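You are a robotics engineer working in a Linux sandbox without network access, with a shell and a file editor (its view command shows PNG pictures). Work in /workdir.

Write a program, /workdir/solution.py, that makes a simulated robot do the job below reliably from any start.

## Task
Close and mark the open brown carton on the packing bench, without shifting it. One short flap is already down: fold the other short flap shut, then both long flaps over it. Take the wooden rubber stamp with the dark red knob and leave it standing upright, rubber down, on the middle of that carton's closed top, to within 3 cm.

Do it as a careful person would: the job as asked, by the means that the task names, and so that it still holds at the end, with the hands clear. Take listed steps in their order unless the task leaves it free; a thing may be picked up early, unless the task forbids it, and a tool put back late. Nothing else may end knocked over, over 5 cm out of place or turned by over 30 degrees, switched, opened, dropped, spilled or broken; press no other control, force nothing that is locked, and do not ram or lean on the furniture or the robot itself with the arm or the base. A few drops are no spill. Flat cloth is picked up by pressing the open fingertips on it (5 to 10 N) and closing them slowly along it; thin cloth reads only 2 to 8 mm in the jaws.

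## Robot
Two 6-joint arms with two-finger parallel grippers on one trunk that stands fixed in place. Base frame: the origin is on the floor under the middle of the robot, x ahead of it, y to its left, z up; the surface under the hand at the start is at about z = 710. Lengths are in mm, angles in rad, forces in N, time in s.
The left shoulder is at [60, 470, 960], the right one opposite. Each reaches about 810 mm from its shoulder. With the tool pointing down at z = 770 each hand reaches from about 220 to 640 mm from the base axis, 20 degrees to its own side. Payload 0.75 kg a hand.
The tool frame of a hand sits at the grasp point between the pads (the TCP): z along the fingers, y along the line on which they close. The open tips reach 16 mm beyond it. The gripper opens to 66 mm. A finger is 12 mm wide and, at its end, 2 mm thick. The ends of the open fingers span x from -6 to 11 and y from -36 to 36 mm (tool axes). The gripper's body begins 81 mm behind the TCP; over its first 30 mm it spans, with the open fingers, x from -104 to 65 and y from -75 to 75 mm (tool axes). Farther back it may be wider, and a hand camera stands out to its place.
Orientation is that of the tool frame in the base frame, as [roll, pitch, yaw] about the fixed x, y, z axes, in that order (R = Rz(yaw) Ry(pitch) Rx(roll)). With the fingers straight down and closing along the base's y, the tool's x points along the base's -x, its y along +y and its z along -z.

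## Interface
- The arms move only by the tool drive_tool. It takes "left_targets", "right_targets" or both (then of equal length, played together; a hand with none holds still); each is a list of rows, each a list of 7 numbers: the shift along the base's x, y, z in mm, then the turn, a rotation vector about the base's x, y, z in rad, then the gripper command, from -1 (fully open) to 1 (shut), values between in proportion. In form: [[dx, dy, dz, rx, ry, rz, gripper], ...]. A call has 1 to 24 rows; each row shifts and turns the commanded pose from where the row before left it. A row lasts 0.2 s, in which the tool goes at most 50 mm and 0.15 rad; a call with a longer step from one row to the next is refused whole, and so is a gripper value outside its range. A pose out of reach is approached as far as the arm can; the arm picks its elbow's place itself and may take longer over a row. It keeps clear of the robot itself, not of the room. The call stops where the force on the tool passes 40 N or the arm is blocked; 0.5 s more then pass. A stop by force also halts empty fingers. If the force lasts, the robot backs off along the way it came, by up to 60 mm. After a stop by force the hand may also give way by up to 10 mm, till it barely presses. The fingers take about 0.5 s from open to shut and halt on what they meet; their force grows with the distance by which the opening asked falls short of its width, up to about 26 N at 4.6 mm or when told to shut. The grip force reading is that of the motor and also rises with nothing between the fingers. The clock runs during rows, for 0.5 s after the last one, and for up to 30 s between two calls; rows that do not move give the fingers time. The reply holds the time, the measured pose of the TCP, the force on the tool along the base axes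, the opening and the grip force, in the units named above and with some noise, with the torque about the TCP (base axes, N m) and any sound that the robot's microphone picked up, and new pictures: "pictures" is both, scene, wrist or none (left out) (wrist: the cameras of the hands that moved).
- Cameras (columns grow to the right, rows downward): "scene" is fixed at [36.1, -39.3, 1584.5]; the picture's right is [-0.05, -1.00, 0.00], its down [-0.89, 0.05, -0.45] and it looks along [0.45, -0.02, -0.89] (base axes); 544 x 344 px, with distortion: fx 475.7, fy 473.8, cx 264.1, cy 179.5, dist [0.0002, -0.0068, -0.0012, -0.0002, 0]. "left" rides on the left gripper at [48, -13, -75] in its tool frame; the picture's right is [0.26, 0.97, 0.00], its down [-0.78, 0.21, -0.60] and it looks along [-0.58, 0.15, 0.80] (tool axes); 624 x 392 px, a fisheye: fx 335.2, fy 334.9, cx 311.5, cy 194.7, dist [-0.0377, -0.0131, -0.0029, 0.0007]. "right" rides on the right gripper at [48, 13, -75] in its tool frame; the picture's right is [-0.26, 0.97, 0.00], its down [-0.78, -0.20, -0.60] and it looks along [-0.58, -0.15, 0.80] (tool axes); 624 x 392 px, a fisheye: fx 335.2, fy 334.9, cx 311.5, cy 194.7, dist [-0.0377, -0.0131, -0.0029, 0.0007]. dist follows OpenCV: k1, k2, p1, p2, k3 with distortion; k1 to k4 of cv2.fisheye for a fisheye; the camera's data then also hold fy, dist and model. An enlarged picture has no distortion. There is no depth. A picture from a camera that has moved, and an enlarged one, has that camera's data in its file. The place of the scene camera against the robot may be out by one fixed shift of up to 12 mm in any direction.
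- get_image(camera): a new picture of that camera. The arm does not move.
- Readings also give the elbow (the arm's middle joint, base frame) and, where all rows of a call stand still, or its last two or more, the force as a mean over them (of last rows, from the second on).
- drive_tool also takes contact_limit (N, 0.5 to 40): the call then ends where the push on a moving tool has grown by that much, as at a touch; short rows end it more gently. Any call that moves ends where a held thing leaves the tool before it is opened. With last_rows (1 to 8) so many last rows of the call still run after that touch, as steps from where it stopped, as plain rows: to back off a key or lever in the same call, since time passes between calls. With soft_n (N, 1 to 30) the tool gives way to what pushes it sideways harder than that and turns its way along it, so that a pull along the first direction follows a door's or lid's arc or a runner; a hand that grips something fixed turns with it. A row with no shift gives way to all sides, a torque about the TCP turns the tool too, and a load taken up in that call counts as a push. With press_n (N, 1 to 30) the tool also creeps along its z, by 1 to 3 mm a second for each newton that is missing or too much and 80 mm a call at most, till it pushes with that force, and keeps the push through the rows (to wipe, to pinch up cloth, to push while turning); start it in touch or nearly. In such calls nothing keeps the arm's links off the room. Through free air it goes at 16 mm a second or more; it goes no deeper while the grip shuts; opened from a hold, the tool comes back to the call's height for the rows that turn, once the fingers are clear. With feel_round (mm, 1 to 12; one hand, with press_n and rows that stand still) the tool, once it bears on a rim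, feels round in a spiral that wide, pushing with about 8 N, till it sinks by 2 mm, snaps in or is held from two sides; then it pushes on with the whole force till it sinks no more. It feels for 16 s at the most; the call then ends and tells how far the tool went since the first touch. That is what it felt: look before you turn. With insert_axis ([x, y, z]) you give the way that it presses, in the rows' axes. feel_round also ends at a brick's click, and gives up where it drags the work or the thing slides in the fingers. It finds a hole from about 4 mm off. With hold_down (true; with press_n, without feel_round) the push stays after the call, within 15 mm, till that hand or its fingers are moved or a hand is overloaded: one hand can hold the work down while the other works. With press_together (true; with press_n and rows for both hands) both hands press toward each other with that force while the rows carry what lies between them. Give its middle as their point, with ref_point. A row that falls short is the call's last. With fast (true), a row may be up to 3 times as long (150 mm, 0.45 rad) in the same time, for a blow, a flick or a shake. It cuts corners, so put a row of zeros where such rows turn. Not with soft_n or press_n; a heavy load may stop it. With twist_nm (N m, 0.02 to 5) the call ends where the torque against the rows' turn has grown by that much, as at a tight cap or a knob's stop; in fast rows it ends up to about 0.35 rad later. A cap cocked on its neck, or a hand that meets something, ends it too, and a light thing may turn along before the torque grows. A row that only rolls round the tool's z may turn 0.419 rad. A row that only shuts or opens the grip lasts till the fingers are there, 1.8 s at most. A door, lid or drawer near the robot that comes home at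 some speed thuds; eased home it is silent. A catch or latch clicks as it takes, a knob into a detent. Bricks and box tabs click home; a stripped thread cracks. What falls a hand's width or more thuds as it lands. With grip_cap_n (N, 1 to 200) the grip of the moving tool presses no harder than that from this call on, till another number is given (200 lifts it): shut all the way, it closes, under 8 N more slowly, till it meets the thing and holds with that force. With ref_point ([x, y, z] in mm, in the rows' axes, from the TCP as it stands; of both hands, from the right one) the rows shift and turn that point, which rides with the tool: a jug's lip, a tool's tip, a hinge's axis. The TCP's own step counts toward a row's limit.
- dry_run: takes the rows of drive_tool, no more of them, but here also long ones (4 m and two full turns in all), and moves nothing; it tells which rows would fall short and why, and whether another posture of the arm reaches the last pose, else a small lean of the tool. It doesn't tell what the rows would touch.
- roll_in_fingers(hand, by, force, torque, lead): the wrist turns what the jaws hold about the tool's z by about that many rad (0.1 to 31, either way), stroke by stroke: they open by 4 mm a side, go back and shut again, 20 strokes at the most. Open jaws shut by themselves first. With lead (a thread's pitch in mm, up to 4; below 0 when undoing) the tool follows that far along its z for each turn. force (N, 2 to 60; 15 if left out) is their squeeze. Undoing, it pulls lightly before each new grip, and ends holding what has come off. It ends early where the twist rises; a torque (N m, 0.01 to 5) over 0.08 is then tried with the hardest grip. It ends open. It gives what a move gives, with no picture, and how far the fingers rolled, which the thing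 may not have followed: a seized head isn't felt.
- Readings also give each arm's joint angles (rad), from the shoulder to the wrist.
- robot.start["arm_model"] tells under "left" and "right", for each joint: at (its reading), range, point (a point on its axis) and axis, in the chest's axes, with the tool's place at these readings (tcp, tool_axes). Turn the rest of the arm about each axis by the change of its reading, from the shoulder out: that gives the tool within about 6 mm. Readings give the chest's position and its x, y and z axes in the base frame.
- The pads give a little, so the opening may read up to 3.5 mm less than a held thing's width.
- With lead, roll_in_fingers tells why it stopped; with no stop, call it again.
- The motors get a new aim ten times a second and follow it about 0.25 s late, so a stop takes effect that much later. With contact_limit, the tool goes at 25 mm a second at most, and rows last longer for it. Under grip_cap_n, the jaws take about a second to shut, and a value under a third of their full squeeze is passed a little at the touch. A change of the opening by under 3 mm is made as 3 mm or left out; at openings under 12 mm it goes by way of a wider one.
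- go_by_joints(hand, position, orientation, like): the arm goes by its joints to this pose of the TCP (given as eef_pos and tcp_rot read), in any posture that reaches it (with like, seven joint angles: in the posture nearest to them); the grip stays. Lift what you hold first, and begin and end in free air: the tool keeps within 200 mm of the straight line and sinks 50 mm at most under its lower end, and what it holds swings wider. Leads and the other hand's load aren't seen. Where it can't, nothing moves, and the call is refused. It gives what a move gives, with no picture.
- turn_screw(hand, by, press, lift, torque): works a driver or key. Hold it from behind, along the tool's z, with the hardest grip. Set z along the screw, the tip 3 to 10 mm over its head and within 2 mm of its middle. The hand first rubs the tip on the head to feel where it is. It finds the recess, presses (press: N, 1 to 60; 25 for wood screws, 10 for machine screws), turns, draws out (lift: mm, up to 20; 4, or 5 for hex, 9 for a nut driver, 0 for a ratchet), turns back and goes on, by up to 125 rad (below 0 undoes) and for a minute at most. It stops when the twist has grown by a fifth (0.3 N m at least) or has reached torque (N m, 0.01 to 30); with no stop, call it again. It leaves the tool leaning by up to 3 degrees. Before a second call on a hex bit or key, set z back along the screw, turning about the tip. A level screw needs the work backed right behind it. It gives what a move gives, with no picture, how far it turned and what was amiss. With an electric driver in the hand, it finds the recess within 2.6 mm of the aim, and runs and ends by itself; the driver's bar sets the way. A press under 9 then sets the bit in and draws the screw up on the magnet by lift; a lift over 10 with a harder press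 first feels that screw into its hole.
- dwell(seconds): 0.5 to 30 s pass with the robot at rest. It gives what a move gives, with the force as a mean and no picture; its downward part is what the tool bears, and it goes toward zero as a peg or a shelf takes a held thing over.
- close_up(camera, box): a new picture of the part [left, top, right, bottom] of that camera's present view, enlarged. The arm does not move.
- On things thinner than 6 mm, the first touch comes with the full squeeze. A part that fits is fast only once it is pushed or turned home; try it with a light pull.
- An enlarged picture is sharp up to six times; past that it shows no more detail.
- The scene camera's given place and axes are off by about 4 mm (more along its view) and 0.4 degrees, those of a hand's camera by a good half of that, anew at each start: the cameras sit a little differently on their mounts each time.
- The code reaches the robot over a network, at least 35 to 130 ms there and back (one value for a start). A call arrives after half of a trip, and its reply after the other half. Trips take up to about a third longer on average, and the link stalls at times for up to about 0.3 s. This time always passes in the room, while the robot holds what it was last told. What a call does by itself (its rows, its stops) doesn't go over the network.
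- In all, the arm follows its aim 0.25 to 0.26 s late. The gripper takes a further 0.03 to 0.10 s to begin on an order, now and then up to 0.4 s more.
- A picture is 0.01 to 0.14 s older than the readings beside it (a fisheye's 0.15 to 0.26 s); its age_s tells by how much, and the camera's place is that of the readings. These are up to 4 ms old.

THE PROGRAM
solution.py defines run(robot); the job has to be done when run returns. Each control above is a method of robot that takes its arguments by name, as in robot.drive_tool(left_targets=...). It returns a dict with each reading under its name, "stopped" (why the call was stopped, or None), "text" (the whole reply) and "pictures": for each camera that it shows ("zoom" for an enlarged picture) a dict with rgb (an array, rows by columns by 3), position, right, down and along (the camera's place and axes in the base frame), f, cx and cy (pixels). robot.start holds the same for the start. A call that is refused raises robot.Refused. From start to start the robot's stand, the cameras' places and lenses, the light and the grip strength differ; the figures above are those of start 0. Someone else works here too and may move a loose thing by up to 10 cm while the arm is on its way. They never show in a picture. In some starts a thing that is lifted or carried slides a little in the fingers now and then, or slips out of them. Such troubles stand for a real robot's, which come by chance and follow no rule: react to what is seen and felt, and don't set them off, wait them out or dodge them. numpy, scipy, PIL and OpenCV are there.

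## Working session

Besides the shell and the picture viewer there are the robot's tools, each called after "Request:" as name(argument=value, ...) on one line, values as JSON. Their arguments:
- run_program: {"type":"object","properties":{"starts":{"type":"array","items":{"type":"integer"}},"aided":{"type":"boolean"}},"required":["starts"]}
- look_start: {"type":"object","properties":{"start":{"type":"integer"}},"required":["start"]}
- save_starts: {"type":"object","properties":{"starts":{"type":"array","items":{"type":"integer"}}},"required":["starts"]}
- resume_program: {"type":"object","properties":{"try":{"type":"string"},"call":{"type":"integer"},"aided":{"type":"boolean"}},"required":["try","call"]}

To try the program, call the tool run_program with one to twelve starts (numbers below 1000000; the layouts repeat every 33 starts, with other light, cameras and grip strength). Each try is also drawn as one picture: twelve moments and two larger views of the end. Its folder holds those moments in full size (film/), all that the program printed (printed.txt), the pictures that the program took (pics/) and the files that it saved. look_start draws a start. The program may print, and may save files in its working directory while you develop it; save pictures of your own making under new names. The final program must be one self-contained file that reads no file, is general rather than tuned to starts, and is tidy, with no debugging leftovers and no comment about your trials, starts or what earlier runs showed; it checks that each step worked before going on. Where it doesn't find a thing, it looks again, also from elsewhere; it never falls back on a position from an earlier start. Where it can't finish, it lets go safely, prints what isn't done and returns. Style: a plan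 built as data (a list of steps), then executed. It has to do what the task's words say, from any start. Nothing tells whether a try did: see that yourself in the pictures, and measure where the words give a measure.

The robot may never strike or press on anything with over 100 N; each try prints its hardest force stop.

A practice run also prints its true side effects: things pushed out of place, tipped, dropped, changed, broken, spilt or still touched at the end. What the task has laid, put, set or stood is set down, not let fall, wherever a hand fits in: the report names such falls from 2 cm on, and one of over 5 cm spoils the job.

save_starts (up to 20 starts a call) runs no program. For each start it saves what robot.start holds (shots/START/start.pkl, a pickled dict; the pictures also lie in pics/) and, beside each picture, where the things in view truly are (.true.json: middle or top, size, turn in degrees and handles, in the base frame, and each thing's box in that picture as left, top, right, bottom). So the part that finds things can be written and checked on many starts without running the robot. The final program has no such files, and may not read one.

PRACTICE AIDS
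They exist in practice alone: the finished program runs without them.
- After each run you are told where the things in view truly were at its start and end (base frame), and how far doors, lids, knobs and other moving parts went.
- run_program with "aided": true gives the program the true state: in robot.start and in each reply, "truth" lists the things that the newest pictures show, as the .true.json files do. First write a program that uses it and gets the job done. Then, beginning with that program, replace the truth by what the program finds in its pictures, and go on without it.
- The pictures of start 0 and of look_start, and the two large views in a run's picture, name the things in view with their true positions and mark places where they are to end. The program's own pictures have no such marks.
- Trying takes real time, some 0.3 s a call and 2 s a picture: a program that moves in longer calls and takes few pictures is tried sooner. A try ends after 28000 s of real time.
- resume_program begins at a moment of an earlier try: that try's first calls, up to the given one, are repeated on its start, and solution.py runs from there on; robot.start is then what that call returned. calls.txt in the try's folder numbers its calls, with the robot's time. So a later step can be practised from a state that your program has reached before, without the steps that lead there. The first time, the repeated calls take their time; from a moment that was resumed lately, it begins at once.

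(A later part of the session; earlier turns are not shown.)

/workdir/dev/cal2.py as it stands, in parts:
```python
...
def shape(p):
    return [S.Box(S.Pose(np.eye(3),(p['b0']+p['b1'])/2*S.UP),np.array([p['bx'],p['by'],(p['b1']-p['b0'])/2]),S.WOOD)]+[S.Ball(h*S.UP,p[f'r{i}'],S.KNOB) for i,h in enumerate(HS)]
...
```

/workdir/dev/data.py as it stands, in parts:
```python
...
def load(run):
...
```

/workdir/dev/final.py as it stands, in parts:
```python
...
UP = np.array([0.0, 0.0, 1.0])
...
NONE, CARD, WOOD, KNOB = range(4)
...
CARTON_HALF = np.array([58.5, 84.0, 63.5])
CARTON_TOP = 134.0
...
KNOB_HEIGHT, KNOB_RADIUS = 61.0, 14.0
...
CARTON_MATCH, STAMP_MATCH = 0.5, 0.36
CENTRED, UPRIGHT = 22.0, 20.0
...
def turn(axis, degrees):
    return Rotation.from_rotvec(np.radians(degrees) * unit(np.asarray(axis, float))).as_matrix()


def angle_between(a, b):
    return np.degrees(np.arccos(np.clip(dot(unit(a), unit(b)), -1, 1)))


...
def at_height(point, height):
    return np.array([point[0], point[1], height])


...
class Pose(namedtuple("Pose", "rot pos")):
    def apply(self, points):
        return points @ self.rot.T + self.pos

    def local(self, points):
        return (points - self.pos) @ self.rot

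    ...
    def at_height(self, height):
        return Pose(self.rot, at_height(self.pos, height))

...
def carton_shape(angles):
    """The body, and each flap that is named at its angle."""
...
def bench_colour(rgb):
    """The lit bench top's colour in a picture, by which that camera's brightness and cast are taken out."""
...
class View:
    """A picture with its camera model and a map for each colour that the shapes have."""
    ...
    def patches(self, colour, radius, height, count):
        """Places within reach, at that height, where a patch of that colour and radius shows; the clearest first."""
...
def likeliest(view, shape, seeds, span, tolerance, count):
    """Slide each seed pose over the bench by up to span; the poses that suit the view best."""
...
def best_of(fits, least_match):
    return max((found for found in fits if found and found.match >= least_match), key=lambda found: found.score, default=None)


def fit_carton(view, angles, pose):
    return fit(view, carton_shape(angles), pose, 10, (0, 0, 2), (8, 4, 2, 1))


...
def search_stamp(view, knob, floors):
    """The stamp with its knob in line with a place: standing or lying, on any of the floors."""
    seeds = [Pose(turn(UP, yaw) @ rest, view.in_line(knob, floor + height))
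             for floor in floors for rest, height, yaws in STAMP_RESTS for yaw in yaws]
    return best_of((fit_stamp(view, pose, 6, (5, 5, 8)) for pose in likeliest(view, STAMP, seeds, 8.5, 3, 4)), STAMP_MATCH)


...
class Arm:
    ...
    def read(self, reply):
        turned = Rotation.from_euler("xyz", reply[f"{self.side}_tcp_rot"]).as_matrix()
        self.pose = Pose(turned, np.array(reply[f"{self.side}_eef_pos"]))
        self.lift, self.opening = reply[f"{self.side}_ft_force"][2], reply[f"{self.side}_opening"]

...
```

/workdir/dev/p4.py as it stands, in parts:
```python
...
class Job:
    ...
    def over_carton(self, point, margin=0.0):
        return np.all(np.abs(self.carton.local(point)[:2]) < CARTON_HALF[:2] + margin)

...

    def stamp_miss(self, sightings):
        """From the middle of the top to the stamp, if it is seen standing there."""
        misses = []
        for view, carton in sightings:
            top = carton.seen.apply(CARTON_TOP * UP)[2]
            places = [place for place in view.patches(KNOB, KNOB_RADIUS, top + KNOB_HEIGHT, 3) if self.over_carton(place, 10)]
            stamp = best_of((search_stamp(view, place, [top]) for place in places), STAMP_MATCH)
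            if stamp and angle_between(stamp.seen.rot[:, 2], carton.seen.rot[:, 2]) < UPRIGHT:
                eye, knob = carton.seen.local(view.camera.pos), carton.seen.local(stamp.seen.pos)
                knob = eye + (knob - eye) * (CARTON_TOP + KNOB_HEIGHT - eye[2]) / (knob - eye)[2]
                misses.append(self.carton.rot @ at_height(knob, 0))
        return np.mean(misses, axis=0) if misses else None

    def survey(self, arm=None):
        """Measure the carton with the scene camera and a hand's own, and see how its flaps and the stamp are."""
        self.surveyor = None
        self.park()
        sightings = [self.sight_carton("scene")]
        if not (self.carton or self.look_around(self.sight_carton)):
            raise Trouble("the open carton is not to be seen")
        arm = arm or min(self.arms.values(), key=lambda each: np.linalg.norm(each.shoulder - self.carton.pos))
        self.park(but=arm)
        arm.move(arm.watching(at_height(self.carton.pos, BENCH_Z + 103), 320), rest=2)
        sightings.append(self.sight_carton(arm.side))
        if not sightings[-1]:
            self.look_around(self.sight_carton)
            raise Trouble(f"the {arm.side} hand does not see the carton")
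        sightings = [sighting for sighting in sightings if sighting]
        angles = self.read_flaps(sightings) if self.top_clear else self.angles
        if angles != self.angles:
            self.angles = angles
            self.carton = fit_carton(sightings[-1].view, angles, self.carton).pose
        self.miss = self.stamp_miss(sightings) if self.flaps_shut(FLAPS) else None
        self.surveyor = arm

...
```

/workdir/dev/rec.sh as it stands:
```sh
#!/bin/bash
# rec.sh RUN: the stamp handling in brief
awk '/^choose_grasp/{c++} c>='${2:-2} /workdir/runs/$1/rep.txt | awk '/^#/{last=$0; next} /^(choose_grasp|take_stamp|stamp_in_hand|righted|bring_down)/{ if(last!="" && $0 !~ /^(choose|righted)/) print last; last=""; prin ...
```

Request:
run_program(starts=[142,145,146,147,148,149,150,151], aided=true)

```text
start 142: the program ran to its end; ended at 289 s after 238 calls; force stops 0; side effects: none; picture: runs/017_start142/film.png
truly, at the start (base frame, mm): packing carton right flap middle [420.0, 15.0, 866.0], turned to 5.0 degrees (shut -90.0, open 60.0); packing carton back flap middle [479.0, 100.0, 870.0], turned to 4.0 degrees (shut -90.0, open 60.0); packing carton front flap middle [360.0, 100.0, 870.0], turned to 6.0 degrees (shut -90.0, open 60.0); rubber stamp middle [364.0, -148.0, 761.0], turned -90.0 degrees; packing carton middle [420.0, 100.0, 773.0], turned -90.0 degrees; packing carton left flap middle [420.0, 153.0, 837.0], turned to -90.0 degrees (shut -90.0, open 60.0); ink pad middle [400.0, -148.0, 718.0], turned -90.0 degrees; jar candle middle [420.0, 100.0, 761.0], turned -90.0 degrees
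truly, at the end (base frame, mm): packing carton right flap middle [420.0, 47.0, 837.0], turned to -90.0 degrees (shut -90.0, open 60.0); packing carton back flap middle [449.0, 101.0, 842.0], turned to -90.0 degrees (shut -90.0, open 60.0); packing carton front flap middle [391.0, 101.0, 842.0], turned to -90.0 degrees (shut -90.0, open 60.0); rubber stamp middle [420.0, 110.0, 881.0], turned -179.0 degrees; packing carton middle [420.0, 101.0, 773.0], turned -90.0 degrees; packing carton left flap middle [420.0, 154.0, 837.0], turned to -90.0 degrees (shut -90.0, open 60.0); ink pad middle [377.0, -130.0, 718.0], turned -81.0 degrees; jar candle middle [420.0, 101.0, 761.0], turned -90.0 degrees
truly, parts that move: packing carton right flap turns from -90 (shut) to 60 (open) degrees: 5 at the start, -90 to 5 on the way, -90 at the end; packing carton back flap turns from -90 (shut) to 60 (open) degrees: 4 at the start, -90 to 4.1 on the way, -90 at the end; packing carton front flap turns from -90 (shut) to 60 (open) degrees: 6 at the start, -90 to 6 on the way, -90 at the end; packing carton left flap turns from -90 (shut) to 60 (open) degrees: -90 at the start, -90 to -90 on the way, -90 at the end
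INJECT row 24
Setback: injected drop
Setback: the right arm was stopped: stopped in row 6 (right hand): the held thing left the tool; the commanded pose is now the measured one
The carton is shut, and the stamp stands 8 mm from the middle of its top.

start 145: the program ran to its end; ended at 235 s after 203 calls; force stops 0; side effects: none; picture: runs/017_start145/film.png
truly, at the start (base frame, mm): packing carton right flap middle [420.0, 16.0, 866.0], turned to 5.0 degrees (shut -90.0, open 60.0); packing carton back flap middle [479.0, 100.0, 870.0], turned to 4.0 degrees (shut -90.0, open 60.0); packing carton front flap middle [360.0, 100.0, 870.0], turned to 6.0 degrees (shut -90.0, open 60.0); rubber stamp middle [364.0, -148.0, 761.0], turned -90.0 degrees; packing carton middle [420.0, 100.0, 773.0], turned -90.0 degrees; packing carton left flap middle [420.0, 153.0, 837.0], turned to -90.0 degrees (shut -90.0, open 60.0); ink pad middle [400.0, -148.0, 718.0], turned -90.0 degrees; jar candle middle [420.0, 100.0, 761.0], turned -90.0 degrees
truly, at the end (base frame, mm): packing carton right flap middle [421.0, 47.0, 837.0], turned to -90.0 degrees (shut -90.0, open 60.0); packing carton back flap middle [450.0, 100.0, 842.0], turned to -90.0 degrees (shut -90.0, open 60.0); packing carton front flap middle [392.0, 100.0, 842.0], turned to -90.0 degrees (shut -90.0, open 60.0); rubber stamp middle [416.0, 99.0, 881.0], turned -70.0 degrees; packing carton middle [421.0, 100.0, 773.0], turned -90.0 degrees; packing carton left flap middle [421.0, 154.0, 837.0], turned to -90.0 degrees (shut -90.0, open 60.0); ink pad middle [400.0, -148.0, 718.0], turned -90.0 degrees; jar candle middle [421.0, 100.0, 761.0], turned -90.0 degrees
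truly, parts that move: packing carton right flap turns from -90 (shut) to 60 (open) degrees: 5 at the start, -90 to 5 on the way, -90 at the end; packing carton back flap turns from -90 (shut) to 60 (open) degrees: 4 at the start, -90 to 4.1 on the way, -90 at the end; packing carton front flap turns from -90 (shut) to 60 (open) degrees: 6 at the start, -90 to 6 on the way, -90 at the end; packing carton left flap turns from -90 (shut) to 60 (open) degrees: -90 at the start, -90 to -90 on the way, -90 at the end; sheet end turns from -120 (shut) to 120 (open) degrees: 0 at the start, 0 to 0 on the way, 0 at the end
INJECT row 8
Setback: injected drop
The carton is shut, and the stamp stands 4 mm from the middle of its top.

start 146: the program ran to its end; ended at 272 s after 241 calls; force stops 0; side effects: none; picture: runs/017_start146/film.png
truly, at the start (base frame, mm): packing carton right flap middle [420.0, -34.0, 866.0], turned to 5.0 degrees (shut -90.0, open 60.0); packing carton back flap middle [479.0, 50.0, 870.0], turned to 4.0 degrees (shut -90.0, open 60.0); packing carton front flap middle [360.0, 50.0, 870.0], turned to 6.0 degrees (shut -90.0, open 60.0); rubber stamp middle [364.0, -198.0, 761.0], turned -90.0 degrees; packing carton middle [420.0, 50.0, 773.0], turned -90.0 degrees; packing carton left flap middle [420.0, 103.0, 837.0], turned to -90.0 degrees (shut -90.0, open 60.0); ink pad middle [400.0, -198.0, 718.0], turned -90.0 degrees; jar candle middle [420.0, 50.0, 761.0], turned -90.0 degrees
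truly, at the end (base frame, mm): packing carton right flap middle [439.0, -4.0, 837.0], turned to -90.0 degrees (shut -90.0, open 60.0); packing carton back flap middle [461.0, 53.0, 842.0], turned to -90.0 degrees (shut -90.0, open 60.0); packing carton front flap middle [403.0, 45.0, 842.0], turned to -90.0 degrees (shut -90.0, open 60.0); rubber stamp middle [434.0, 45.0, 881.0], turned -162.0 degrees; packing carton middle [432.0, 49.0, 773.0], turned -83.0 degrees; packing carton left flap middle [425.0, 102.0, 837.0], turned to -90.0 degrees (shut -90.0, open 60.0); ink pad middle [400.0, -198.0, 718.0], turned -90.0 degrees
truly, parts that move: packing carton right flap turns from -90 (shut) to 60 (open) degrees: 5 at the start, -90 to 5 on the way, -90 at the end; packing carton back flap turns from -90 (shut) to 60 (open) degrees: 4 at the start, -90 to 4.1 on the way, -90 at the end; packing carton front flap turns from -90 (shut) to 60 (open) degrees: 6 at the start, -90 to 6 on the way, -90 at the end; packing carton left flap turns from -90 (shut) to 60 (open) degrees: -90 at the start, -90 to -90 on the way, -90 at the end
INJECT row 28
Setback: injected drop
Setback: the left arm was stopped: stopped in row 1 (left hand): the held thing left the tool; the commanded pose is now the measured one
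The carton is shut, and the stamp stands 6 mm from the middle of its top.

start 147: the program ran to its end; ended at 214 s after 190 calls; force stops 0; side effects: none; picture: runs/017_start147/film.png
truly, at the start (base frame, mm): packing carton right flap middle [420.0, -85.0, 866.0], turned to 5.0 degrees (shut -90.0, open 60.0); packing carton back flap middle [479.0, 0.0, 870.0], turned to 4.0 degrees (shut -90.0, open 60.0); packing carton front flap middle [360.0, 0.0, 870.0], turned to 6.0 degrees (shut -90.0, open 60.0); rubber stamp middle [364.0, -248.0, 761.0], turned -90.0 degrees; packing carton middle [420.0, 0.0, 773.0], turned -90.0 degrees; packing carton left flap middle [420.0, 53.0, 837.0], turned to -90.0 degrees (shut -90.0, open 60.0); ink pad middle [400.0, -248.0, 718.0], turned -90.0 degrees; jar candle middle [420.0, 0.0, 761.0], turned -90.0 degrees
truly, at the end (base frame, mm): packing carton right flap middle [420.0, -53.0, 837.0], turned to -90.0 degrees (shut -90.0, open 60.0); packing carton back flap middle [449.0, 0.0, 842.0], turned to -90.0 degrees (shut -90.0, open 60.0); packing carton front flap middle [391.0, 0.0, 842.0], turned to -90.0 degrees (shut -90.0, open 60.0); rubber stamp middle [422.0, 2.0, 881.0], turned 89.0 degrees; packing carton middle [420.0, 0.0, 773.0], turned -90.0 degrees; ink pad middle [400.0, -248.0, 718.0], turned -90.0 degrees; packing carton left flap middle [420.0, 54.0, 837.0], turned to -90.0 degrees (shut -90.0, open 60.0); dispatch card middle [480.0, 550.0, 710.0], turned -87.0 degrees
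truly, parts that move: packing carton right flap turns from -90 (shut) to 60 (open) degrees: 5 at the start, -90 to 5 on the way, -90 at the end; packing carton back flap turns from -90 (shut) to 60 (open) degrees: 4 at the start, -90 to 4.1 on the way, -90 at the end; packing carton front flap turns from -90 (shut) to 60 (open) degrees: 6 at the start, -90 to 6.1 on the way, -90 at the end; packing carton left flap turns from -90 (shut) to 60 (open) degrees: -90 at the start, -90 to -90 on the way, -90 at the end
INJECT row 8
Setback: injected drop
The carton is shut, and the stamp stands 3 mm from the middle of its top.

start 148: the program ran to its end; ended at 224 s after 204 calls; force stops 0; side effects: none; picture: runs/017_start148/film.png
truly, at the start (base frame, mm): packing carton right flap middle [420.0, 16.0, 866.0], turned to 5.0 degrees (shut -90.0, open 60.0); packing carton back flap middle [479.0, 100.0, 870.0], turned to 4.0 degrees (shut -90.0, open 60.0); packing carton front flap middle [360.0, 100.0, 870.0], turned to 6.0 degrees (shut -90.0, open 60.0); rubber stamp middle [364.0, -148.0, 761.0], turned -90.0 degrees; packing carton middle [420.0, 100.0, 773.0], turned -90.0 degrees; packing carton left flap middle [420.0, 153.0, 837.0], turned to -90.0 degrees (shut -90.0, open 60.0); ink pad middle [400.0, -148.0, 718.0], turned -90.0 degrees; jar candle middle [420.0, 100.0, 761.0], turned -90.0 degrees
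truly, at the end (base frame, mm): packing carton right flap middle [421.0, 46.0, 837.0], turned to -90.0 degrees (shut -90.0, open 60.0); packing carton back flap middle [450.0, 100.0, 842.0], turned to -90.0 degrees (shut -90.0, open 60.0); packing carton front flap middle [392.0, 100.0, 842.0], turned to -90.0 degrees (shut -90.0, open 60.0); rubber stamp middle [423.0, 105.0, 881.0], turned -72.0 degrees; packing carton middle [421.0, 100.0, 773.0], turned -90.0 degrees; packing carton left flap middle [421.0, 153.0, 837.0], turned to -90.0 degrees (shut -90.0, open 60.0); ink pad middle [400.0, -148.0, 718.0], turned -90.0 degrees; jar candle middle [421.0, 100.0, 761.0], turned -90.0 degrees
truly, parts that move: packing carton right flap turns from -90 (shut) to 60 (open) degrees: 5 at the start, -90 to 5 on the way, -90 at the end; packing carton back flap turns from -90 (shut) to 60 (open) degrees: 4 at the start, -90 to 4.1 on the way, -90 at the end; packing carton front flap turns from -90 (shut) to 60 (open) degrees: 6 at the start, -90 to 6 on the way, -90 at the end; packing carton left flap turns from -90 (shut) to 60 (open) degrees: -90 at the start, -90 to -90 on the way, -90 at the end; sheet end turns from -120 (shut) to 120 (open) degrees: 0 at the start, 0 to 0 on the way, 0 at the end
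INJECT row 8
Setback: injected drop
The carton is shut, and the stamp stands 5 mm from the middle of its top.

start 149: the program ran to its end; ended at 235 s after 225 calls; force stops 0; side effects: stamp tipped; picture: runs/017_start149/film.png
truly, at the start (base frame, mm): packing carton right flap middle [420.0, -35.0, 866.0], turned to 5.0 degrees (shut -90.0, open 60.0); packing carton back flap middle [479.0, 50.0, 870.0], turned to 4.0 degrees (shut -90.0, open 60.0); packing carton front flap middle [360.0, 50.0, 870.0], turned to 6.0 degrees (shut -90.0, open 60.0); rubber stamp middle [364.0, -198.0, 761.0], turned -90.0 degrees; packing carton middle [420.0, 50.0, 773.0], turned -90.0 degrees; packing carton left flap middle [420.0, 103.0, 837.0], turned to -90.0 degrees (shut -90.0, open 60.0); jar candle middle [420.0, 50.0, 761.0], turned -90.0 degrees; ink pad middle [400.0, -198.0, 718.0], turned -90.0 degrees
truly, at the end (base frame, mm): packing carton right flap middle [420.0, -2.0, 837.0], turned to -90.0 degrees (shut -90.0, open 60.0); packing carton back flap middle [449.0, 51.0, 842.0], turned to -90.0 degrees (shut -90.0, open 60.0); packing carton front flap middle [391.0, 51.0, 842.0], turned to -90.0 degrees (shut -90.0, open 60.0); rubber stamp middle [422.0, 45.0, 865.0], turned 106.0 degrees; packing carton middle [420.0, 51.0, 773.0], turned -90.0 degrees; packing carton left flap middle [420.0, 105.0, 837.0], turned to -90.0 degrees (shut -90.0, open 60.0); ink pad middle [399.0, -198.0, 718.0], turned -90.0 degrees
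truly, parts that move: packing carton right flap turns from -90 (shut) to 60 (open) degrees: 5 at the start, -90 to 5 on the way, -90 at the end; packing carton back flap turns from -90 (shut) to 60 (open) degrees: 4 at the start, -90 to 4.1 on the way, -90 at the end; packing carton front flap turns from -90 (shut) to 60 (open) degrees: 6 at the start, -90 to 6 on the way, -90 at the end; packing carton left flap turns from -90 (shut) to 60 (open) degrees: -90 at the start, -90 to -90 on the way, -90 at the end
INJECT row 20
Setback: injected drop
The carton is shut, and the stamp stands 7 mm from the middle of its top.

start 150: the program ran to its end; ended at 317 s after 302 calls; force stops 0; side effects: none; picture: runs/017_start150/film.png
truly, at the start (base frame, mm): packing carton right flap middle [420.0, -85.0, 866.0], turned to 5.0 degrees (shut -90.0, open 60.0); packing carton back flap middle [479.0, 0.0, 870.0], turned to 4.0 degrees (shut -90.0, open 60.0); packing carton front flap middle [360.0, 0.0, 870.0], turned to 6.0 degrees (shut -90.0, open 60.0); rubber stamp middle [364.0, -248.0, 761.0], turned -90.0 degrees; packing carton middle [420.0, 0.0, 773.0], turned -90.0 degrees; packing carton left flap middle [420.0, 53.0, 837.0], turned to -90.0 degrees (shut -90.0, open 60.0); jar candle middle [420.0, 0.0, 761.0], turned -90.0 degrees; ink pad middle [400.0, -248.0, 718.0], turned -90.0 degrees
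truly, at the end (base frame, mm): packing carton right flap middle [412.0, -56.0, 837.0], turned to -90.0 degrees (shut -90.0, open 60.0); packing carton back flap middle [436.0, -1.0, 842.0], turned to -90.0 degrees (shut -90.0, open 60.0); packing carton front flap middle [379.0, -5.0, 842.0], turned to -90.0 degrees (shut -90.0, open 60.0); rubber stamp middle [413.0, 1.0, 881.0], turned 75.0 degrees; packing carton middle [408.0, -3.0, 773.0], turned -85.0 degrees; ink pad middle [401.0, -248.0, 718.0], turned -89.0 degrees; packing carton left flap middle [403.0, 50.0, 837.0], turned to -90.0 degrees (shut -90.0, open 60.0)
truly, parts that move: packing carton right flap turns from -90 (shut) to 60 (open) degrees: 5 at the start, -90 to 5 on the way, -90 at the end; packing carton back flap turns from -90 (shut) to 60 (open) degrees: 4 at the start, -90 to 4.1 on the way, -90 at the end; packing carton front flap turns from -90 (shut) to 60 (open) degrees: 6 at the start, -90 to 6 on the way, -90 at the end; packing carton left flap turns from -90 (shut) to 60 (open) degrees: -90 at the start, -90 to -90 on the way, -90 at the end
INJECT row 8
Setback: injected drop
Setback: the right arm was stopped: out of reach
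The carton is shut, and the stamp stands 8 mm from the middle of its top.

start 151: the program ran to its end; ended at 230 s after 202 calls; force stops 0; side effects: none; picture: runs/017_start151/film.png
truly, at the start (base frame, mm): packing carton right flap middle [420.0, 16.0, 866.0], turned to 5.0 degrees (shut -90.0, open 60.0); packing carton back flap middle [479.0, 100.0, 870.0], turned to 4.0 degrees (shut -90.0, open 60.0); packing carton front flap middle [360.0, 100.0, 870.0], turned to 6.0 degrees (shut -90.0, open 60.0); rubber stamp middle [364.0, -148.0, 761.0], turned -90.0 degrees; packing carton middle [420.0, 100.0, 773.0], turned -90.0 degrees; packing carton left flap middle [420.0, 153.0, 837.0], turned to -90.0 degrees (shut -90.0, open 60.0); ink pad middle [400.0, -148.0, 718.0], turned -90.0 degrees; jar candle middle [420.0, 100.0, 761.0], turned -90.0 degrees
truly, at the end (base frame, mm): packing carton right flap middle [420.0, 47.0, 837.0], turned to -90.0 degrees (shut -90.0, open 60.0); packing carton back flap middle [449.0, 101.0, 842.0], turned to -90.0 degrees (shut -90.0, open 60.0); packing carton front flap middle [391.0, 101.0, 842.0], turned to -90.0 degrees (shut -90.0, open 60.0); rubber stamp middle [412.0, 111.0, 881.0], turned -77.0 degrees; packing carton middle [420.0, 101.0, 773.0], turned -90.0 degrees; packing carton left flap middle [420.0, 154.0, 837.0], turned to -90.0 degrees (shut -90.0, open 60.0); ink pad middle [400.0, -148.0, 718.0], turned -90.0 degrees; jar candle middle [420.0, 101.0, 761.0], turned -90.0 degrees
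truly, parts that move: packing carton right flap turns from -90 (shut) to 60 (open) degrees: 5 at the start, -90 to 5 on the way, -90 at the end; packing carton back flap turns from -90 (shut) to 60 (open) degrees: 4 at the start, -90 to 4.1 on the way, -90 at the end; packing carton front flap turns from -90 (shut) to 60 (open) degrees: 6 at the start, -90 to 6 on the way, -90 at the end; packing carton left flap turns from -90 (shut) to 60 (open) degrees: -90 at the start, -90 to -90 on the way, -90 at the end
INJECT row 8
Setback: injected drop
The carton is shut, and the stamp stands 12 mm from the middle of its top.
```

```bash
cd /workdir; f=runs/017_start149/rep.txt; awk '/^choose_grasp/{c++} c>=2' $f | sed -E 's/b-?[0-9]+ f-?[0-9]+ l-?[0-9]+ r-?[0-9]+ C[^S]*//; s/\.0([],])/\1/g' | grep -v "^flap_\|^fit_carton\|^reaches" | awk '/^#[0-9]+ . 1 /{n++; if(n%4) next} {print}' | cut -c1-170; cat > dev/t19.py <<'E'
import pickle,sys,numpy as np,cv2
# t19.py RUN tag [count]: the last pictures with that tag
L=pickle.load(open(f'/workdir/runs/{sys.argv[1]}/log.pkl','rb'))
T=[cv2.resize(p['rgb'],None,fx=400/p['rgb'].shape[0],fy=400/p['rgb'].shape[0]) for e in L if e['tag'] in sys.argv[2].split(',') for c,p in e['pics'].items()][-int(sys.argv[3]):]
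T=[np.pad(t,((0,0),(0,max(640-t.shape[1],0)),(0,0)))[:400,:640] for t in T]
if len(T)%2: T.append(T[0]*0)
cv2.imwrite('/workdir/dev/v.png',np.vstack([np.hstack(T[i:i+2]) for i in range(0,len(T),2)])[...,::-1])
E
python3 dev/t19.py 017_start149 sight_carton 4
```

```text
choose_grasp  Pose([273.9 -19.4 738. ] z[-68. 67. -28.])  -> left R(yaw -46 tilt 25 lean -19) R(yaw -180 tilt 84 lean -0) R(yaw -80 tilt 180 lean 0)
dry left hand would fall short: row 2, 3, 4 (row 2: the arm would meet the robot's body; short by 32.0 mm and 0.0 rad; another posture of the arm reaches the last pose)
choose_grasp  Pose([273.9 -19.4 738. ] z[-68. 67. -28.])  -> right R(yaw 131 tilt 36 lean -27) R(yaw 100 tilt 72 lean 100) R(yaw 20 tilt 180 lean 0)
dry right hand would fall short: row 3, 4 (row 3: the arm would meet the robot's body; short by 85.0 mm and 0.0 rad; another posture of the arm reaches the last pose)
choose_grasp  Pose([273.9 -19.4 738. ] z[-68. 67. -28.])  -> left R(yaw 131 tilt 36 lean -27) R(yaw -110 tilt 72 lean -110) R(yaw 170 tilt 180 lean 0)
dry left hand would fall short: row 1, 2, 3, 4, 5, 6 (row 1: joint 6 at its end (1 is at the shoulder); short by 111.0 mm and 0.646 rad; another posture of the arm reache
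choose_grasp  Pose([273.9 -19.4 738. ] z[-68. 67. -28.])  -> left R(yaw -50 tilt 40 lean -29) R(yaw -160 tilt 68 lean 20) R(yaw -60 tilt 180 lean 0)
dry left hand would fall short: row 2, 3, 4 (row 2: the arm would meet the robot's body; short by 59.0 mm and 0.0 rad; another posture of the arm reaches the last pose)
choose_grasp  Pose([273.9 -19.4 738. ] z[-68. 67. -28.])  -> right R(yaw 135 tilt 21 lean -14) R(yaw 0 tilt 88 lean -0) R(yaw -80 tilt 180 lean 0)
dry right hand would fall short: row 3, 4 (row 3: the arm would meet the robot's body; short by 45.0 mm and 0.0 rad; another posture of the arm reaches the last pose)
choose_grasp  Pose([273.9 -19.4 738. ] z[-68. 67. -28.])  -> right R(yaw -47 tilt 28 lean -22) R(yaw -170 tilt 80 lean 10) R(yaw -70 tilt 180 lean 0)
dry right hand would fall short: row 2, 3, 4, 5, 6 (row 2: the arm would meet the robot's body; short by 37.0 mm and 0.0 rad; another posture of the arm reaches the last 
choose_grasp  Pose([273.9 -19.4 738. ] z[-68. 67. -28.])  -> right R(yaw -54 tilt 43 lean -16) R(yaw -90 tilt 68 lean 90) R(yaw 20 tilt 180 lean 0)
dry right hand would fall short: row 2, 3, 4 (row 2: the arm would meet the robot's body; short by 67.0 mm and 0.0 rad; another posture of the arm reaches the last pose)
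choose_grasp  Pose([273.9 -19.4 738. ] z[-68. 67. -28.])  -> left R(yaw -50 tilt 40 lean 6) R(yaw -170 tilt 80 lean 10) R(yaw -50 tilt 180 lean 0)
dry left hand would fall short: row 2, 3, 4 (row 2: the arm would meet the robot's body; short by 60.0 mm and 0.0 rad; another posture of the arm reaches the last pose)
choose_grasp  Pose([273.9 -19.4 738. ] z[-68. 67. -28.])  -> right R(yaw 130 tilt 40 lean 6) R(yaw 10 tilt 80 lean 10) R(yaw -50 tilt 180 lean 0)
dry right hand would fall short: row 3, 4 (row 3: the arm would meet the robot's body; short by 122.0 mm and 0.0 rad; another posture of the arm reaches the last pose)
choose_grasp  Pose([273.9 -19.4 738. ] z[-68. 67. -28.])  -> left R(yaw 135 tilt 18 lean -43) R(yaw 0 tilt 88 lean -0) R(yaw -90 tilt 180 lean 0)
dry left hand would fall short: row 1, 2, 3, 4, 5 (row 1: joint 6 at its end (1 is at the shoulder); short by 79.0 mm and 0.454 rad; another posture of the arm reaches th
choose_grasp  Pose([273.9 -19.4 738. ] z[-68. 67. -28.])  -> left R(yaw 139 tilt 36 lean -60) R(yaw -110 tilt 72 lean -110) R(yaw 150 tilt 180 lean 0)
dry left hand would fall short: row 1, 2, 3, 4, 5, 6 (row 1: joint 6 at its end (1 is at the shoulder); short by 49.0 mm and 0.314 rad; another posture of the arm reaches
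choose_grasp  Pose([273.9 -19.4 738. ] z[-68. 67. -28.])  -> right R(yaw -44 tilt 25 lean 12) R(yaw 0 tilt 92 lean -0) R(yaw -70 tilt 180 lean 0)
dry right hand would fall short: row 2, 3, 4, 5, 6 (row 2: the arm would meet the robot's body; short by 30.0 mm and 0.0 rad; another posture of the arm reaches the last 
choose_grasp  Pose([273.9 -19.4 738. ] z[-68. 67. -28.])  -> left R(yaw 130 tilt 40 lean 6) R(yaw -90 tilt 80 lean -90) R(yaw -150 tilt 180 lean 0)
dry left hand would fall short: row 1, 2, 3, 4, 5, 6 (row 1: joint 6 at its end (1 is at the shoulder); short by 159.0 mm and 0.873 rad; another posture of the arm reache
choose_grasp  Pose([273.9 -19.4 738. ] z[-68. 67. -28.])  -> left R(yaw -42 tilt 10 lean 34) R(yaw -76 tilt 10 lean -0) R(yaw 11 tilt 74 lean 101)
sight_carton  scene -> Fit([418.9 51. 706.2] yaw 0 tilt 0 s0.67 m0.68 sh1.00)
#169 l 10 t175 [299.9 152. 986.3] F [-7.5 10.8 -3. ] op 65.8 j [110. -1. 54. 5.]  S[289, -32, 732]/136/107
sight_carton  left -> Fit([418. 44.6 712.6] yaw -1 tilt 0 s0.70 m0.82 sh0.93)
read_flaps   -> {'short a': -90, 'short b': -90, 'long a': -90, 'long b': -90.0}
stamp_miss   -> None
survey  left -> None
#173 l 8 t178 [ 253.4 373.6 1033.9] F [10.3 -5.9 4.4] op 65.8 j [121. 0. 86. 25.]  S[289, -32, 732]/136/107
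#174 l 23 t183 [220.5 1.4 848.2] F [ 0.8 -4.7 6.6] op 65.8 j [ 76. -10. 70. 37.]  S[289, -32, 732]/136/107
fit_stamp -> Fit([262.9 -22.8 719.8] yaw -135 tilt 106 s0.98 m0.60 sh1.00)
fit_stamp -> Fit([260.5 -21.9 719.1] yaw -135 tilt 105 s0.98 m0.60 sh1.00)
#176 l 7 t186 [253.9 -25.2 775.5] F [-6.4 19.9 4.3] op 65.8 j [ 65. -10. 68. 34.]  S[289, -32, 732]/136/107
fit_stamp -> Fit([264.4 -22.3 724.1] yaw -135 tilt 107 s0.92 m0.61 sh1.00)
#180 l 3 t188 [265.4 -25.5 751.6] F [ 1.1 -5.8 3.6] op 65.8 j [ 64. -11. 64. 34.]  S[289, -32, 732]/136/107
#182 l 1 t190 [264.7 -23.7 747.3] F [ 2. -5.2 4.1] op 65.8 j [ 65. -11. 64. 34.]  S[289, -32, 732]/136/107
fit_stamp -> Fit([264.4 -20.9 726.7] yaw -135 tilt 107 s0.86 m0.43 sh1.00)
#187 l 1 t193 [263.5 -23. 750.4] F [0.3 3.1 3.1] op 65.8 j [ 64. -11. 65. 34.]  S[289, -32, 732]/136/107
#191 l 1 t196 [262.8 -23.7 742.2] F [-2.3 5.5 5.2] op 65.8 j [ 65. -11. 64. 34.]  S[289, -32, 732]/136/107
#195 l 1 t199 [262.7 -24.1 736.4] F [-3.2 8.1 4.7] op 65.3 j [ 65. -11. 63. 34.]  S[289, -32, 732]/136/107
#196 l 4 t201 [263.4 -23.7 736.4] F [-0.5 0.2 3.1] op 27.3 j [ 65. -11. 63. 34.]  S[288, -35, 732]/142/106
take_stamp  left R(yaw -42 tilt 10 lean 34) Pose([273.9 -19.4 738. ] z[-68. 67. -28.]) -> Pose([264.4 -20.9 726.7] z[-69. 67. -29.])
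#197 l 14 t204 [263.6 -23.5 913.7] F [-0.4 2.7 -9.2] op 27.3 j [ 51. -10. 90. 30.]  S[288, -36, 909]/150/105
#199 l 14 t208 [408.7 65.2 942.3] F [ 15.9 -20.8 1.7] op 27.3 j [ 61. -7. 80. -23.]  S[420, 44, 937]/98/102
confirm_carton  left 40 -> None
#201 l 12 t211 [408.7 64.4 899.1] F [ 3.4 -3.8 7.3] op 27.3 j [ 69. -7. 69. -23.]  S[420, 43, 894]/101/104
#204 l 1 t214 [410. 66.3 889.9] F [ 3.2 -4.2 5.1] op 27.3 j [ 70. -7. 68. -23.]  S[422, 45, 885]/101/104
#208 l 1 t217 [410.5 65.8 876.9] F [ 3.8 -4.2 5.1] op 27.1 j [ 71. -7. 66. -22.]  S[422, 44, 872]/101/104
#212 l 1 t220 [411.6 65.9 868.7] F [ 4.2 -6.8 11.7] op 27.1 j [ 72. -7. 64. -22.]  S[423, 45, 865]/103/107
touches_near left 870.2717929004502 30 -> True
bring_down left Pose([410.8 66.3 870.3] z[ 18. -0. -98.]) -> True
#214 l 4 t222 [412. 68.1 868. ] F [-5.8 7.2 2.1] op 65.8 j [ 72. -8. 64. -22.]  S[422, 44, 865]/106/107
#215 l 8 t224 [400.8 71.1 931.2] F [-1. 2. -9.] op 66.0 j [ 65. -6. 77. -23.]  S[422, 45, 865]/106/107
#218 l 12 t228 [ 249.2 375.9 1035.4] F [ 8.9 -5.5 4.9] op 66.0 j [122. 0. 86. 25.]  S[422, 45, 865]/106/107
sight_carton  scene -> Fit([418.3 51. 707. ] yaw -0 tilt 0 s0.63 m0.64 sh1.00)
#221 l 10 t231 [298.7 152.6 987.7] F [-7. 11.2 -3.4] op 66.0 j [110. -1. 53. 4.]  S[422, 45, 865]/106/107
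sight_carton  left -> Fit([411.5 47.3 709.9] yaw 0 tilt 0 s0.69 m0.75 sh0.93)
fit_stamp -> Fit([413.8 59.2 884.9] yaw 25 tilt 7 s0.84 m0.46 sh1.00)
fit_stamp -> Fit([414.3 69. 844.9] yaw -164 tilt 105 s0.82 m0.43 sh1.00)
fit_stamp -> Fit([413.6 61.1 876.3] yaw 16 tilt 7 s0.86 m0.52 sh1.00)
fit_stamp -> Fit([413.7 59. 885.4] yaw 25 tilt 7 s0.83 m0.46 sh1.00)
fit_stamp -> Fit([410.3 55.1 860.5] yaw -167 tilt 110 s0.83 m0.45 sh1.00)
fit_stamp -> Fit([405.7 52.3 858.7] yaw -167 tilt 110 s0.84 m0.45 sh1.00)
fit_stamp -> Fit([414.5 57.4 862.5] yaw -167 tilt 109 s0.84 m0.45 sh1.00)
fit_stamp -> Fit([418. 52.7 853.9] yaw -168 tilt 86 s0.57 m0.31 sh1.00)
fit_stamp -> Fit([418.7 21.2 864. ] yaw -135 tilt 103 s0.60 m0.33 sh1.00)
fit_stamp -> Fit([420.5 14.6 867. ] yaw 46 tilt 103 s0.46 m0.22 sh1.00)
fit_stamp -> Fit([419.8 28.4 864.3] yaw -137 tilt 94 s0.55 m0.31 sh1.00)
fit_stamp -> Fit([424.8 13.9 864.5] yaw 168 tilt 99 s0.41 m0.20 sh1.00)
stamp_miss   -> [-5.3 4.3 0. ]
survey  left -> None
#225 l 8 t235 [ 251.8 376. 1035.8] F [ 9.1 -4.6 4.2] op 66.0 j [121. 0. 86. 25.]  S[422, 45, 865]/106/107
```

View /workdir/dev/v.png

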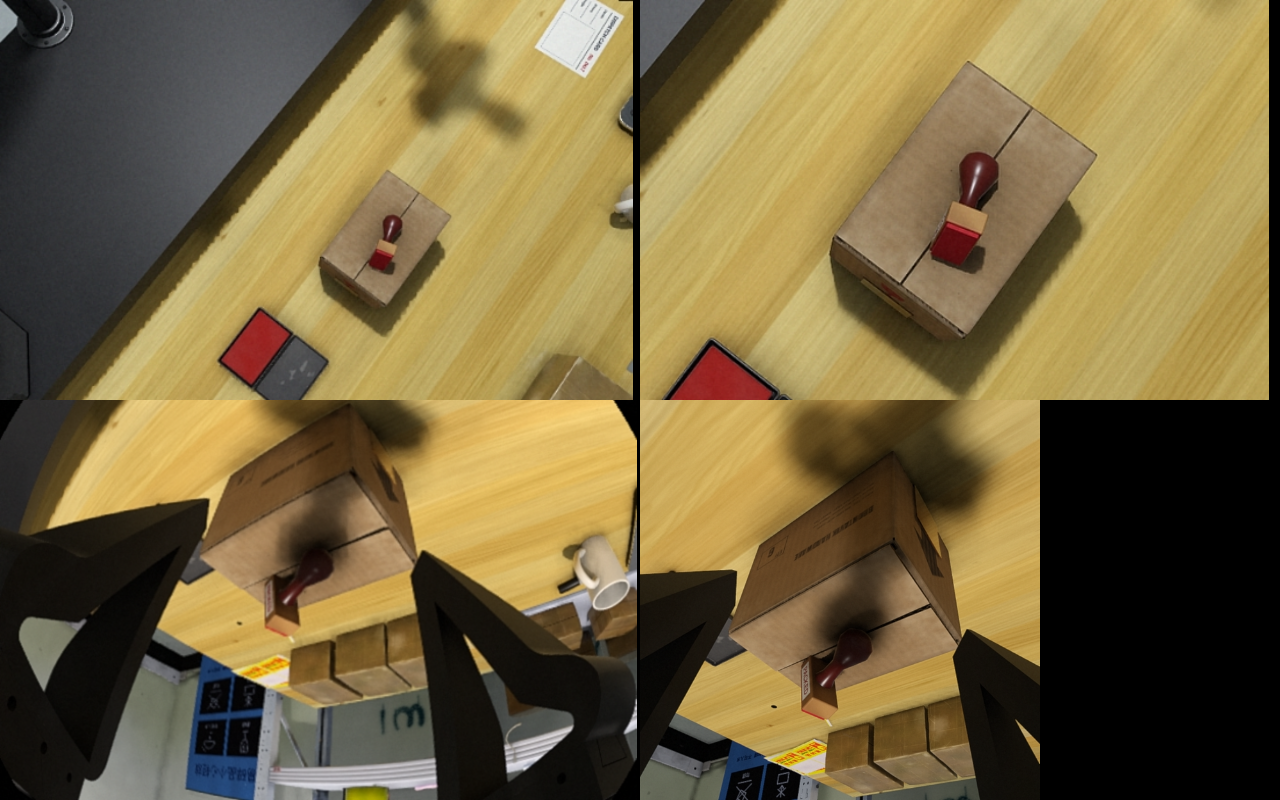

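```bash
cd /workdir/dev; cat > t20.py <<'E'
import pickle,glob,re,sys,numpy as np,final as S
from scipy.spatial.transform import Rotation as R
# collect the surveys with something on the top: views and carton fits
ang=dict.fromkeys(S.FLAPS,-90.); out=[]
for d in sorted(glob.glob('../runs/01[0-9]_start*')+glob.glob('../runs/009_start*')):
    try: L=pickle.load(open(d+'/log.pkl','rb'))
    except Exception: continue
    bench={c:S.bench_colour(p['rgb']) for c,p in L[0]['pics'].items()}
    E=[e for e in L if e['tag']=='sight_carton']; Z=[]
    for a,b in zip(E,E[1:]):
        if 'zoom' in b['pics'] and 'zoom' not in a['pics']: Z.append((list(a['pics'])[0],b))
    pairs=[(a,b) for a,b in zip(Z,Z[1:]) if a[0]=='scene' and b[0]!='scene']
    for k,pair in enumerate(pairs):
        t=pair[1][1]['truth'].get('rubber stamp'); c=pair[1][1]['truth'].get('packing carton')
        if t is None:
            if k<len(pairs)-1: continue
            y={0:0,2:50,1:100}[int(d.split('start')[-1])%3]; t=dict(centre=[420,y,881],tilt=0); c=dict(centre=[420,y],yaw=-90); known=False
        elif t['centre'][2]<840: continue
        else: known=True
        sg=[]
        for cam,e in pair:
            rd=e['read']; args=(e['pics']['zoom'],bench[cam])
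            if cam!='scene': args+=(S.Pose(R.from_euler('xyz',rd[cam+'_tcp_rot']).as_matrix(),np.array(rd[cam+'_eef_pos'])),rd[cam+'_opening'])
            v=S.View(*args); c0=S.Pose(S.turn(S.UP,c['yaw']+90),np.array([*c['centre'][:2],710.]))
            f=S.fit_carton(v,ang,(S.likeliest(v,S.carton_shape(ang),[c0],110,9,1) or [c0])[0]); sg.append((args,tuple(tuple(x) if isinstance(x,S.Pose) else x for x in f)))
        out.append((d[8:],sg,t,c,known))
pickle.dump(out,open('tops.pkl','wb')); print(len(out),sum(o[2]['tilt']>30 for o in out))
E
time python3 t20.py; cat > t21.py <<'E'
import pickle,numpy as np,final as S
np.set_printoptions(precision=0,suppress=True,linewidth=200)
for name,sg,t,c,known in pickle.load(open('tops.pkl','rb')):
    r=[];ks=[]
    for args,f in sg:
        v=S.View(*args); seen=S.Pose(*f[1]); top=seen.apply(S.CARTON_TOP*S.UP)[2]
        places=[p for p in v.patches(S.KNOB,S.KNOB_RADIUS,top+S.KNOB_HEIGHT,3) if np.all(np.abs(S.Pose(*f[0]).local(p)[:2])<S.CARTON_HALF[:2]+10)]
        st=S.best_of((S.search_stamp(v,p,[top]) for p in places),S.STAMP_MATCH)
        if not st: r.append('none'); continue
        eye,k=seen.local(v.camera.pos),seen.local(st.seen.pos); k=eye+(k-eye)*(195-eye[2])/(k-eye)[2]; ks.append(k)
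        r.append('t%.0f s%.2f'%(S.angle_between(st.seen.rot[:,2],seen.rot[:,2]),st.score))
    gap=np.linalg.norm(ks[0]-ks[1]) if len(ks)==2 else -1
    bad=t['tilt']>30 or gap>6 or gap<0 or any(float(x.split()[0][1:])>14 for x in r if x!='none')
    if bad: print(name,'true tilt',t['tilt'],r,'gap %.1f'%gap)
E
time python3 t21.py
```

```text
74 8
011_start127 true tilt 88 ['t88 s1.07', 't91 s0.87'] gap 32.7
013_start134 true tilt 0 ['t4 s1.01', 't6 s0.88'] gap 6.4
015_start144 true tilt 88 ['t86 s1.11', 'none'] gap -1.0
015_start144 true tilt 88 ['t86 s1.13', 't92 s0.89'] gap 50.5
017_start146 true tilt 88 ['t96 s1.11', 'none'] gap -1.0
017_start146 true tilt 88 ['t96 s1.10', 'none'] gap -1.0
017_start149 true tilt 107 ['t7 s0.87', 't108 s0.84'] gap 57.9
017_start150 true tilt 88 ['t84 s1.14', 'none'] gap -1.0
017_start150 true tilt 88 ['t84 s1.13', 't90 s0.87'] gap 55.8
real	1m4.838s
user	1m10.706s
sys	0m4.117s

real	1m36.388s
user	1m34.171s
sys	0m1.719s
```

```bash
cd /workdir/dev; python3 - <<'E'
p=open('p4.py').read()
old=p[p.index('    def stamp_miss'):p.index('    def survey(self')]
new='''    def stamp_miss(self, sightings):
        """From the middle of the top to the stamp, if every sighting shows it standing there."""
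        misses = []
        for view, carton in sightings:
            top = carton.seen.apply(CARTON_TOP * UP)[2]
            places = [place for place in view.patches(KNOB, KNOB_RADIUS, top + KNOB_HEIGHT, 3) if self.over_carton(place, 10)]
            stamp = best_of((search_stamp(view, place, [top]) for place in places), STAMP_MATCH)
            if not stamp or angle_between(stamp.seen.rot[:, 2], carton.seen.rot[:, 2]) > UPRIGHT:
                return None
            eye, knob = carton.seen.local(view.camera.pos), carton.seen.local(stamp.seen.pos)
            knob = eye + (knob - eye) * (CARTON_TOP + KNOB_HEIGHT - eye[2]) / (knob - eye)[2]
            misses.append(self.carton.rot @ at_height(knob, 0))
        return np.mean(misses, axis=0)

'''
open('p4.py','w').write(p.replace(old,new))
E
cd /workdir; for s in 146 150; do echo == $s; awk '/^choose_grasp/{c++} c>=2' runs/017_start$s/rep.txt | sed -E 's/b-?[0-9]+ f-?[0-9]+ l-?[0-9]+ r-?[0-9]+ //; s/\.0([],])/\1/g' | grep "^#\|^choose_grasp\|^take_stamp\|^sight_stamp" | python3 -c "
import sys,re
L=sys.stdin.read().split('\n'); last=None; prev=''
for i,l in enumerate(L):
    m=re.search(r'C\[[^]]*\]/\S+',l)
    if not m:
        if i+1<len(L) and not L[i+1].startswith('choose'): print(l[:170])
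        continue
    if last and m.group(0)!=last: print(' ',prev[:150]); print(' >',l[:200])
    last=m.group(0); prev=l
"; done; echo == 142; ./dev/rec.sh 017_start142 | tail -12
```

```text
== 146
choose_grasp  Pose([371.3 86.9 856.5] z[-47. 88. -0.])  -> left R(yaw -64 tilt 16 lean -33) R(yaw -160 tilt 76 lean 20) R(yaw -150 tilt 180 lean 0)
  #185 l 1 t209 [381.6 93. 854.4] F [ 3.2 -2.2 7.7] op 66.0 j [95. -6. 43. -9.]  C[420, 50]/-90 S[390, 65, 858]/-151/88
 > #186 l 4 t210 [381.7 90.1 857. ] F [ 1.6 -1.6 8.6] op 25.5 j [95. -6. 43. -9.]  C[432, 49]/-83 S[396, 59, 859]/-140/90
take_stamp  left R(yaw -64 tilt 16 lean -33) Pose([371.3 86.9 856.5] z[-47. 88. -0.]) -> Pose([380.2 95.4 856. ] z[-49. 87. 2.])
choose_grasp  Pose([393.1 81.1 908. ] z[ 2. 0. 100.])  -> left R(yaw -10 tilt 20 lean -10) R(yaw -40 tilt 20 lean -40) R(yaw 150 tilt 180 lean 0)
take_stamp  left R(yaw -10 tilt 20 lean -10) Pose([393.1 81.1 908. ] z[ 2. 0. 100.]) -> Pose([403.7 88. 902. ] z[ 8. -2. 100.])
== 150
choose_grasp  Pose([ 258.9 -358. 720.1] z[-41. 89. -20.])  -> right R(yaw 115 tilt 6 lean -91) R(yaw -180 tilt 96 lean -0) R(yaw -100 tilt 180 lean 0)
take_stamp TROUBLE the right arm was stopped: out of reach
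choose_grasp  Pose([ 254.7 -360.2 712.3] z[-43. 90. -4.])  -> right R(yaw -63 tilt 36 lean 113) R(yaw -81 tilt 36 lean 95) R(yaw 133 tilt 88 lean 98)
take_stamp  right R(yaw -63 tilt 36 lean 113) Pose([ 254.7 -360.2 712.3] z[-43. 90. -4.]) -> Pose([ 263.2 -351.1 717.1] z[-34. 94. -3.])
  #221 r 1 t235 [407.9 33.9 865.8] F [4.2 2.5 7.5] op 25.4 j [ 68. 35. 49. 110.]  C[420, 1]/-90 S[406, 14, 860]/-173/92
 > #222 r 1 t235 [408.6 34.7 865.8] F [ 4.7 3.6 11.4] op 25.4 j [ 68. 36. 49. 109.]  C[420, 2]/-90 S[406, 15, 860]/-173/92
  #223 r 1 t236 [408.6 34.6 865.7] F [ -9.1 -10.3 4.8] op 25.4 j [ 68. 36. 49. 110.]  C[420, 2]/-90 S[406, 15, 860]/-173/92
 > #224 r 4 t238 [409.8 35. 866.9] F [3.5 0.5 7.6] op 65.1 j [ 68. 36. 49. 110.]  C[416, 2]/-89 S[393, 14, 858]/-172/88
  #224 r 4 t238 [409.8 35. 866.9] F [3.5 0.5 7.6] op 65.1 j [ 68. 36. 49. 110.]  C[416, 2]/-89 S[393, 14, 858]/-172/88
 > #225 r 8 t240 [412. 1.6 910.6] F [16.3 16.4 -3. ] op 65.3 j [ 70. 34. 56. 111.]  C[413, -2]/-87 S[390, 9, 858]/-170/88
choose_grasp  Pose([384. 27.7 843. ] z[-16. 98. 11.])  -> left R(yaw -80 tilt 20 lean -88) R(yaw 170 tilt 64 lean -10) R(yaw 170 tilt 180 lean 0)
  #269 l 1 t281 [389.9 27.6 865.7] F [-3.4 3.9 5.7] op 65.6 j [ 78. 17. 52. -41.]  C[413, -2]/-87 S[390, 9, 858]/-170/88
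 > #270 l 4 t282 [390.4 28.4 865.6] F [0.1 0.3 5.9] op 27.0 j [ 78. 17. 53. -40.]  C[407, -3]/-85 S[391, 7, 857]/-179/89
take_stamp  left R(yaw -80 tilt 20 lean -88) Pose([384. 27.7 843. ] z[-16. 98. 11.]) -> Pose([387.4 29. 859.4] z[-17. 98. -1.])
  #286 l 1 t300 [404.1 -10.4 906.6] F [-0.6 -2.5 8.4] op 27.0 j [ 85. -80. 53. -68.]  C[407, -3]/-85 S[414, -5, 885]/77/11
 > #287 l 1 t301 [404.3 -10.9 906.5] F [-1.2 0.4 9.1] op 27.0 j [ 85. -81. 53. -67.]  C[408, -3]/-85 S[414, -6, 885]/76/11
  #287 l 1 t301 [404.3 -10.9 906.5] F [-1.2 0.4 9.1] op 27.0 j [ 85. -81. 53. -67.]  C[408, -3]/-85 S[414, -6, 885]/76/11
 > #288 l 1 t301 [404.3 -10.9 906.5] F [0.3 0.8 6.4] op 27.0 j [ 85. -81. 53. -67.]  C[407, -3]/-85 S[414, -6, 885]/76/11
  #288 l 1 t301 [404.3 -10.9 906.5] F [0.3 0.8 6.4] op 27.0 j [ 85. -81. 53. -67.]  C[407, -3]/-85 S[414, -6, 885]/76/11
 > #289 l 4 t303 [404.1 -10.8 906.4] F [ 1.5 -2.9 -0.2] op 65.9 j [ 85. -81. 53. -67.]  C[408, -3]/-85 S[413, 1, 881]/75/0
== 142
choose_grasp  Pose([326.8 -75.3 719.1] z[-60. -79. 6.])  -> right R( 53 tilt 15 lean 49) R( -90 tilt 72 lean 90) R( -90 tilt 180 lean 0)
#169 r 4 t202 [333.7 -65.2 743.9] F [-6.9 -9.9 4.4] op 25.2 j [97. -2. 31. 4.]  S[355, -45, 724]/-35/88
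take_stamp  right R( 53 tilt 15 lean 49) Pose([326.8 -75.3 719.1] z[-60. -79. 6.]) -> Pose([333.4 -64.1 720.3] z[-58. -81. -6.])
choose_grasp  Pose([352.7 -68. 726.4] z[-49. -87. 3.])  -> right R( 61 tilt 20 lean 60) R( -90 tilt 68 lean 90) R( -90 tilt 180 lean 0)
#203 r 4 t242 [358.7 -55.5 736.6] F [-5.4 -8.7 4.9] op 27.3 j [ 98. 6. 21. -13.]  S[373, -38, 724]/-29/88
take_stamp  right R( 61 tilt 20 lean 60) Pose([352.7 -68. 726.4] z[-49. -87. 3.]) -> Pose([357.4 -57. 721.6] z[-48. -88. -6.])
#226 r 1 t270 [418.8 100.6 907.2] F [-4.2 -4. 5.8] op 27.3 j [70. 86. 39. 75.]  S[420, 110, 881]/-179/0
bring_down right Pose([420.2 98.8 904.5] z[ 0. 93. -37.]) -> True
```

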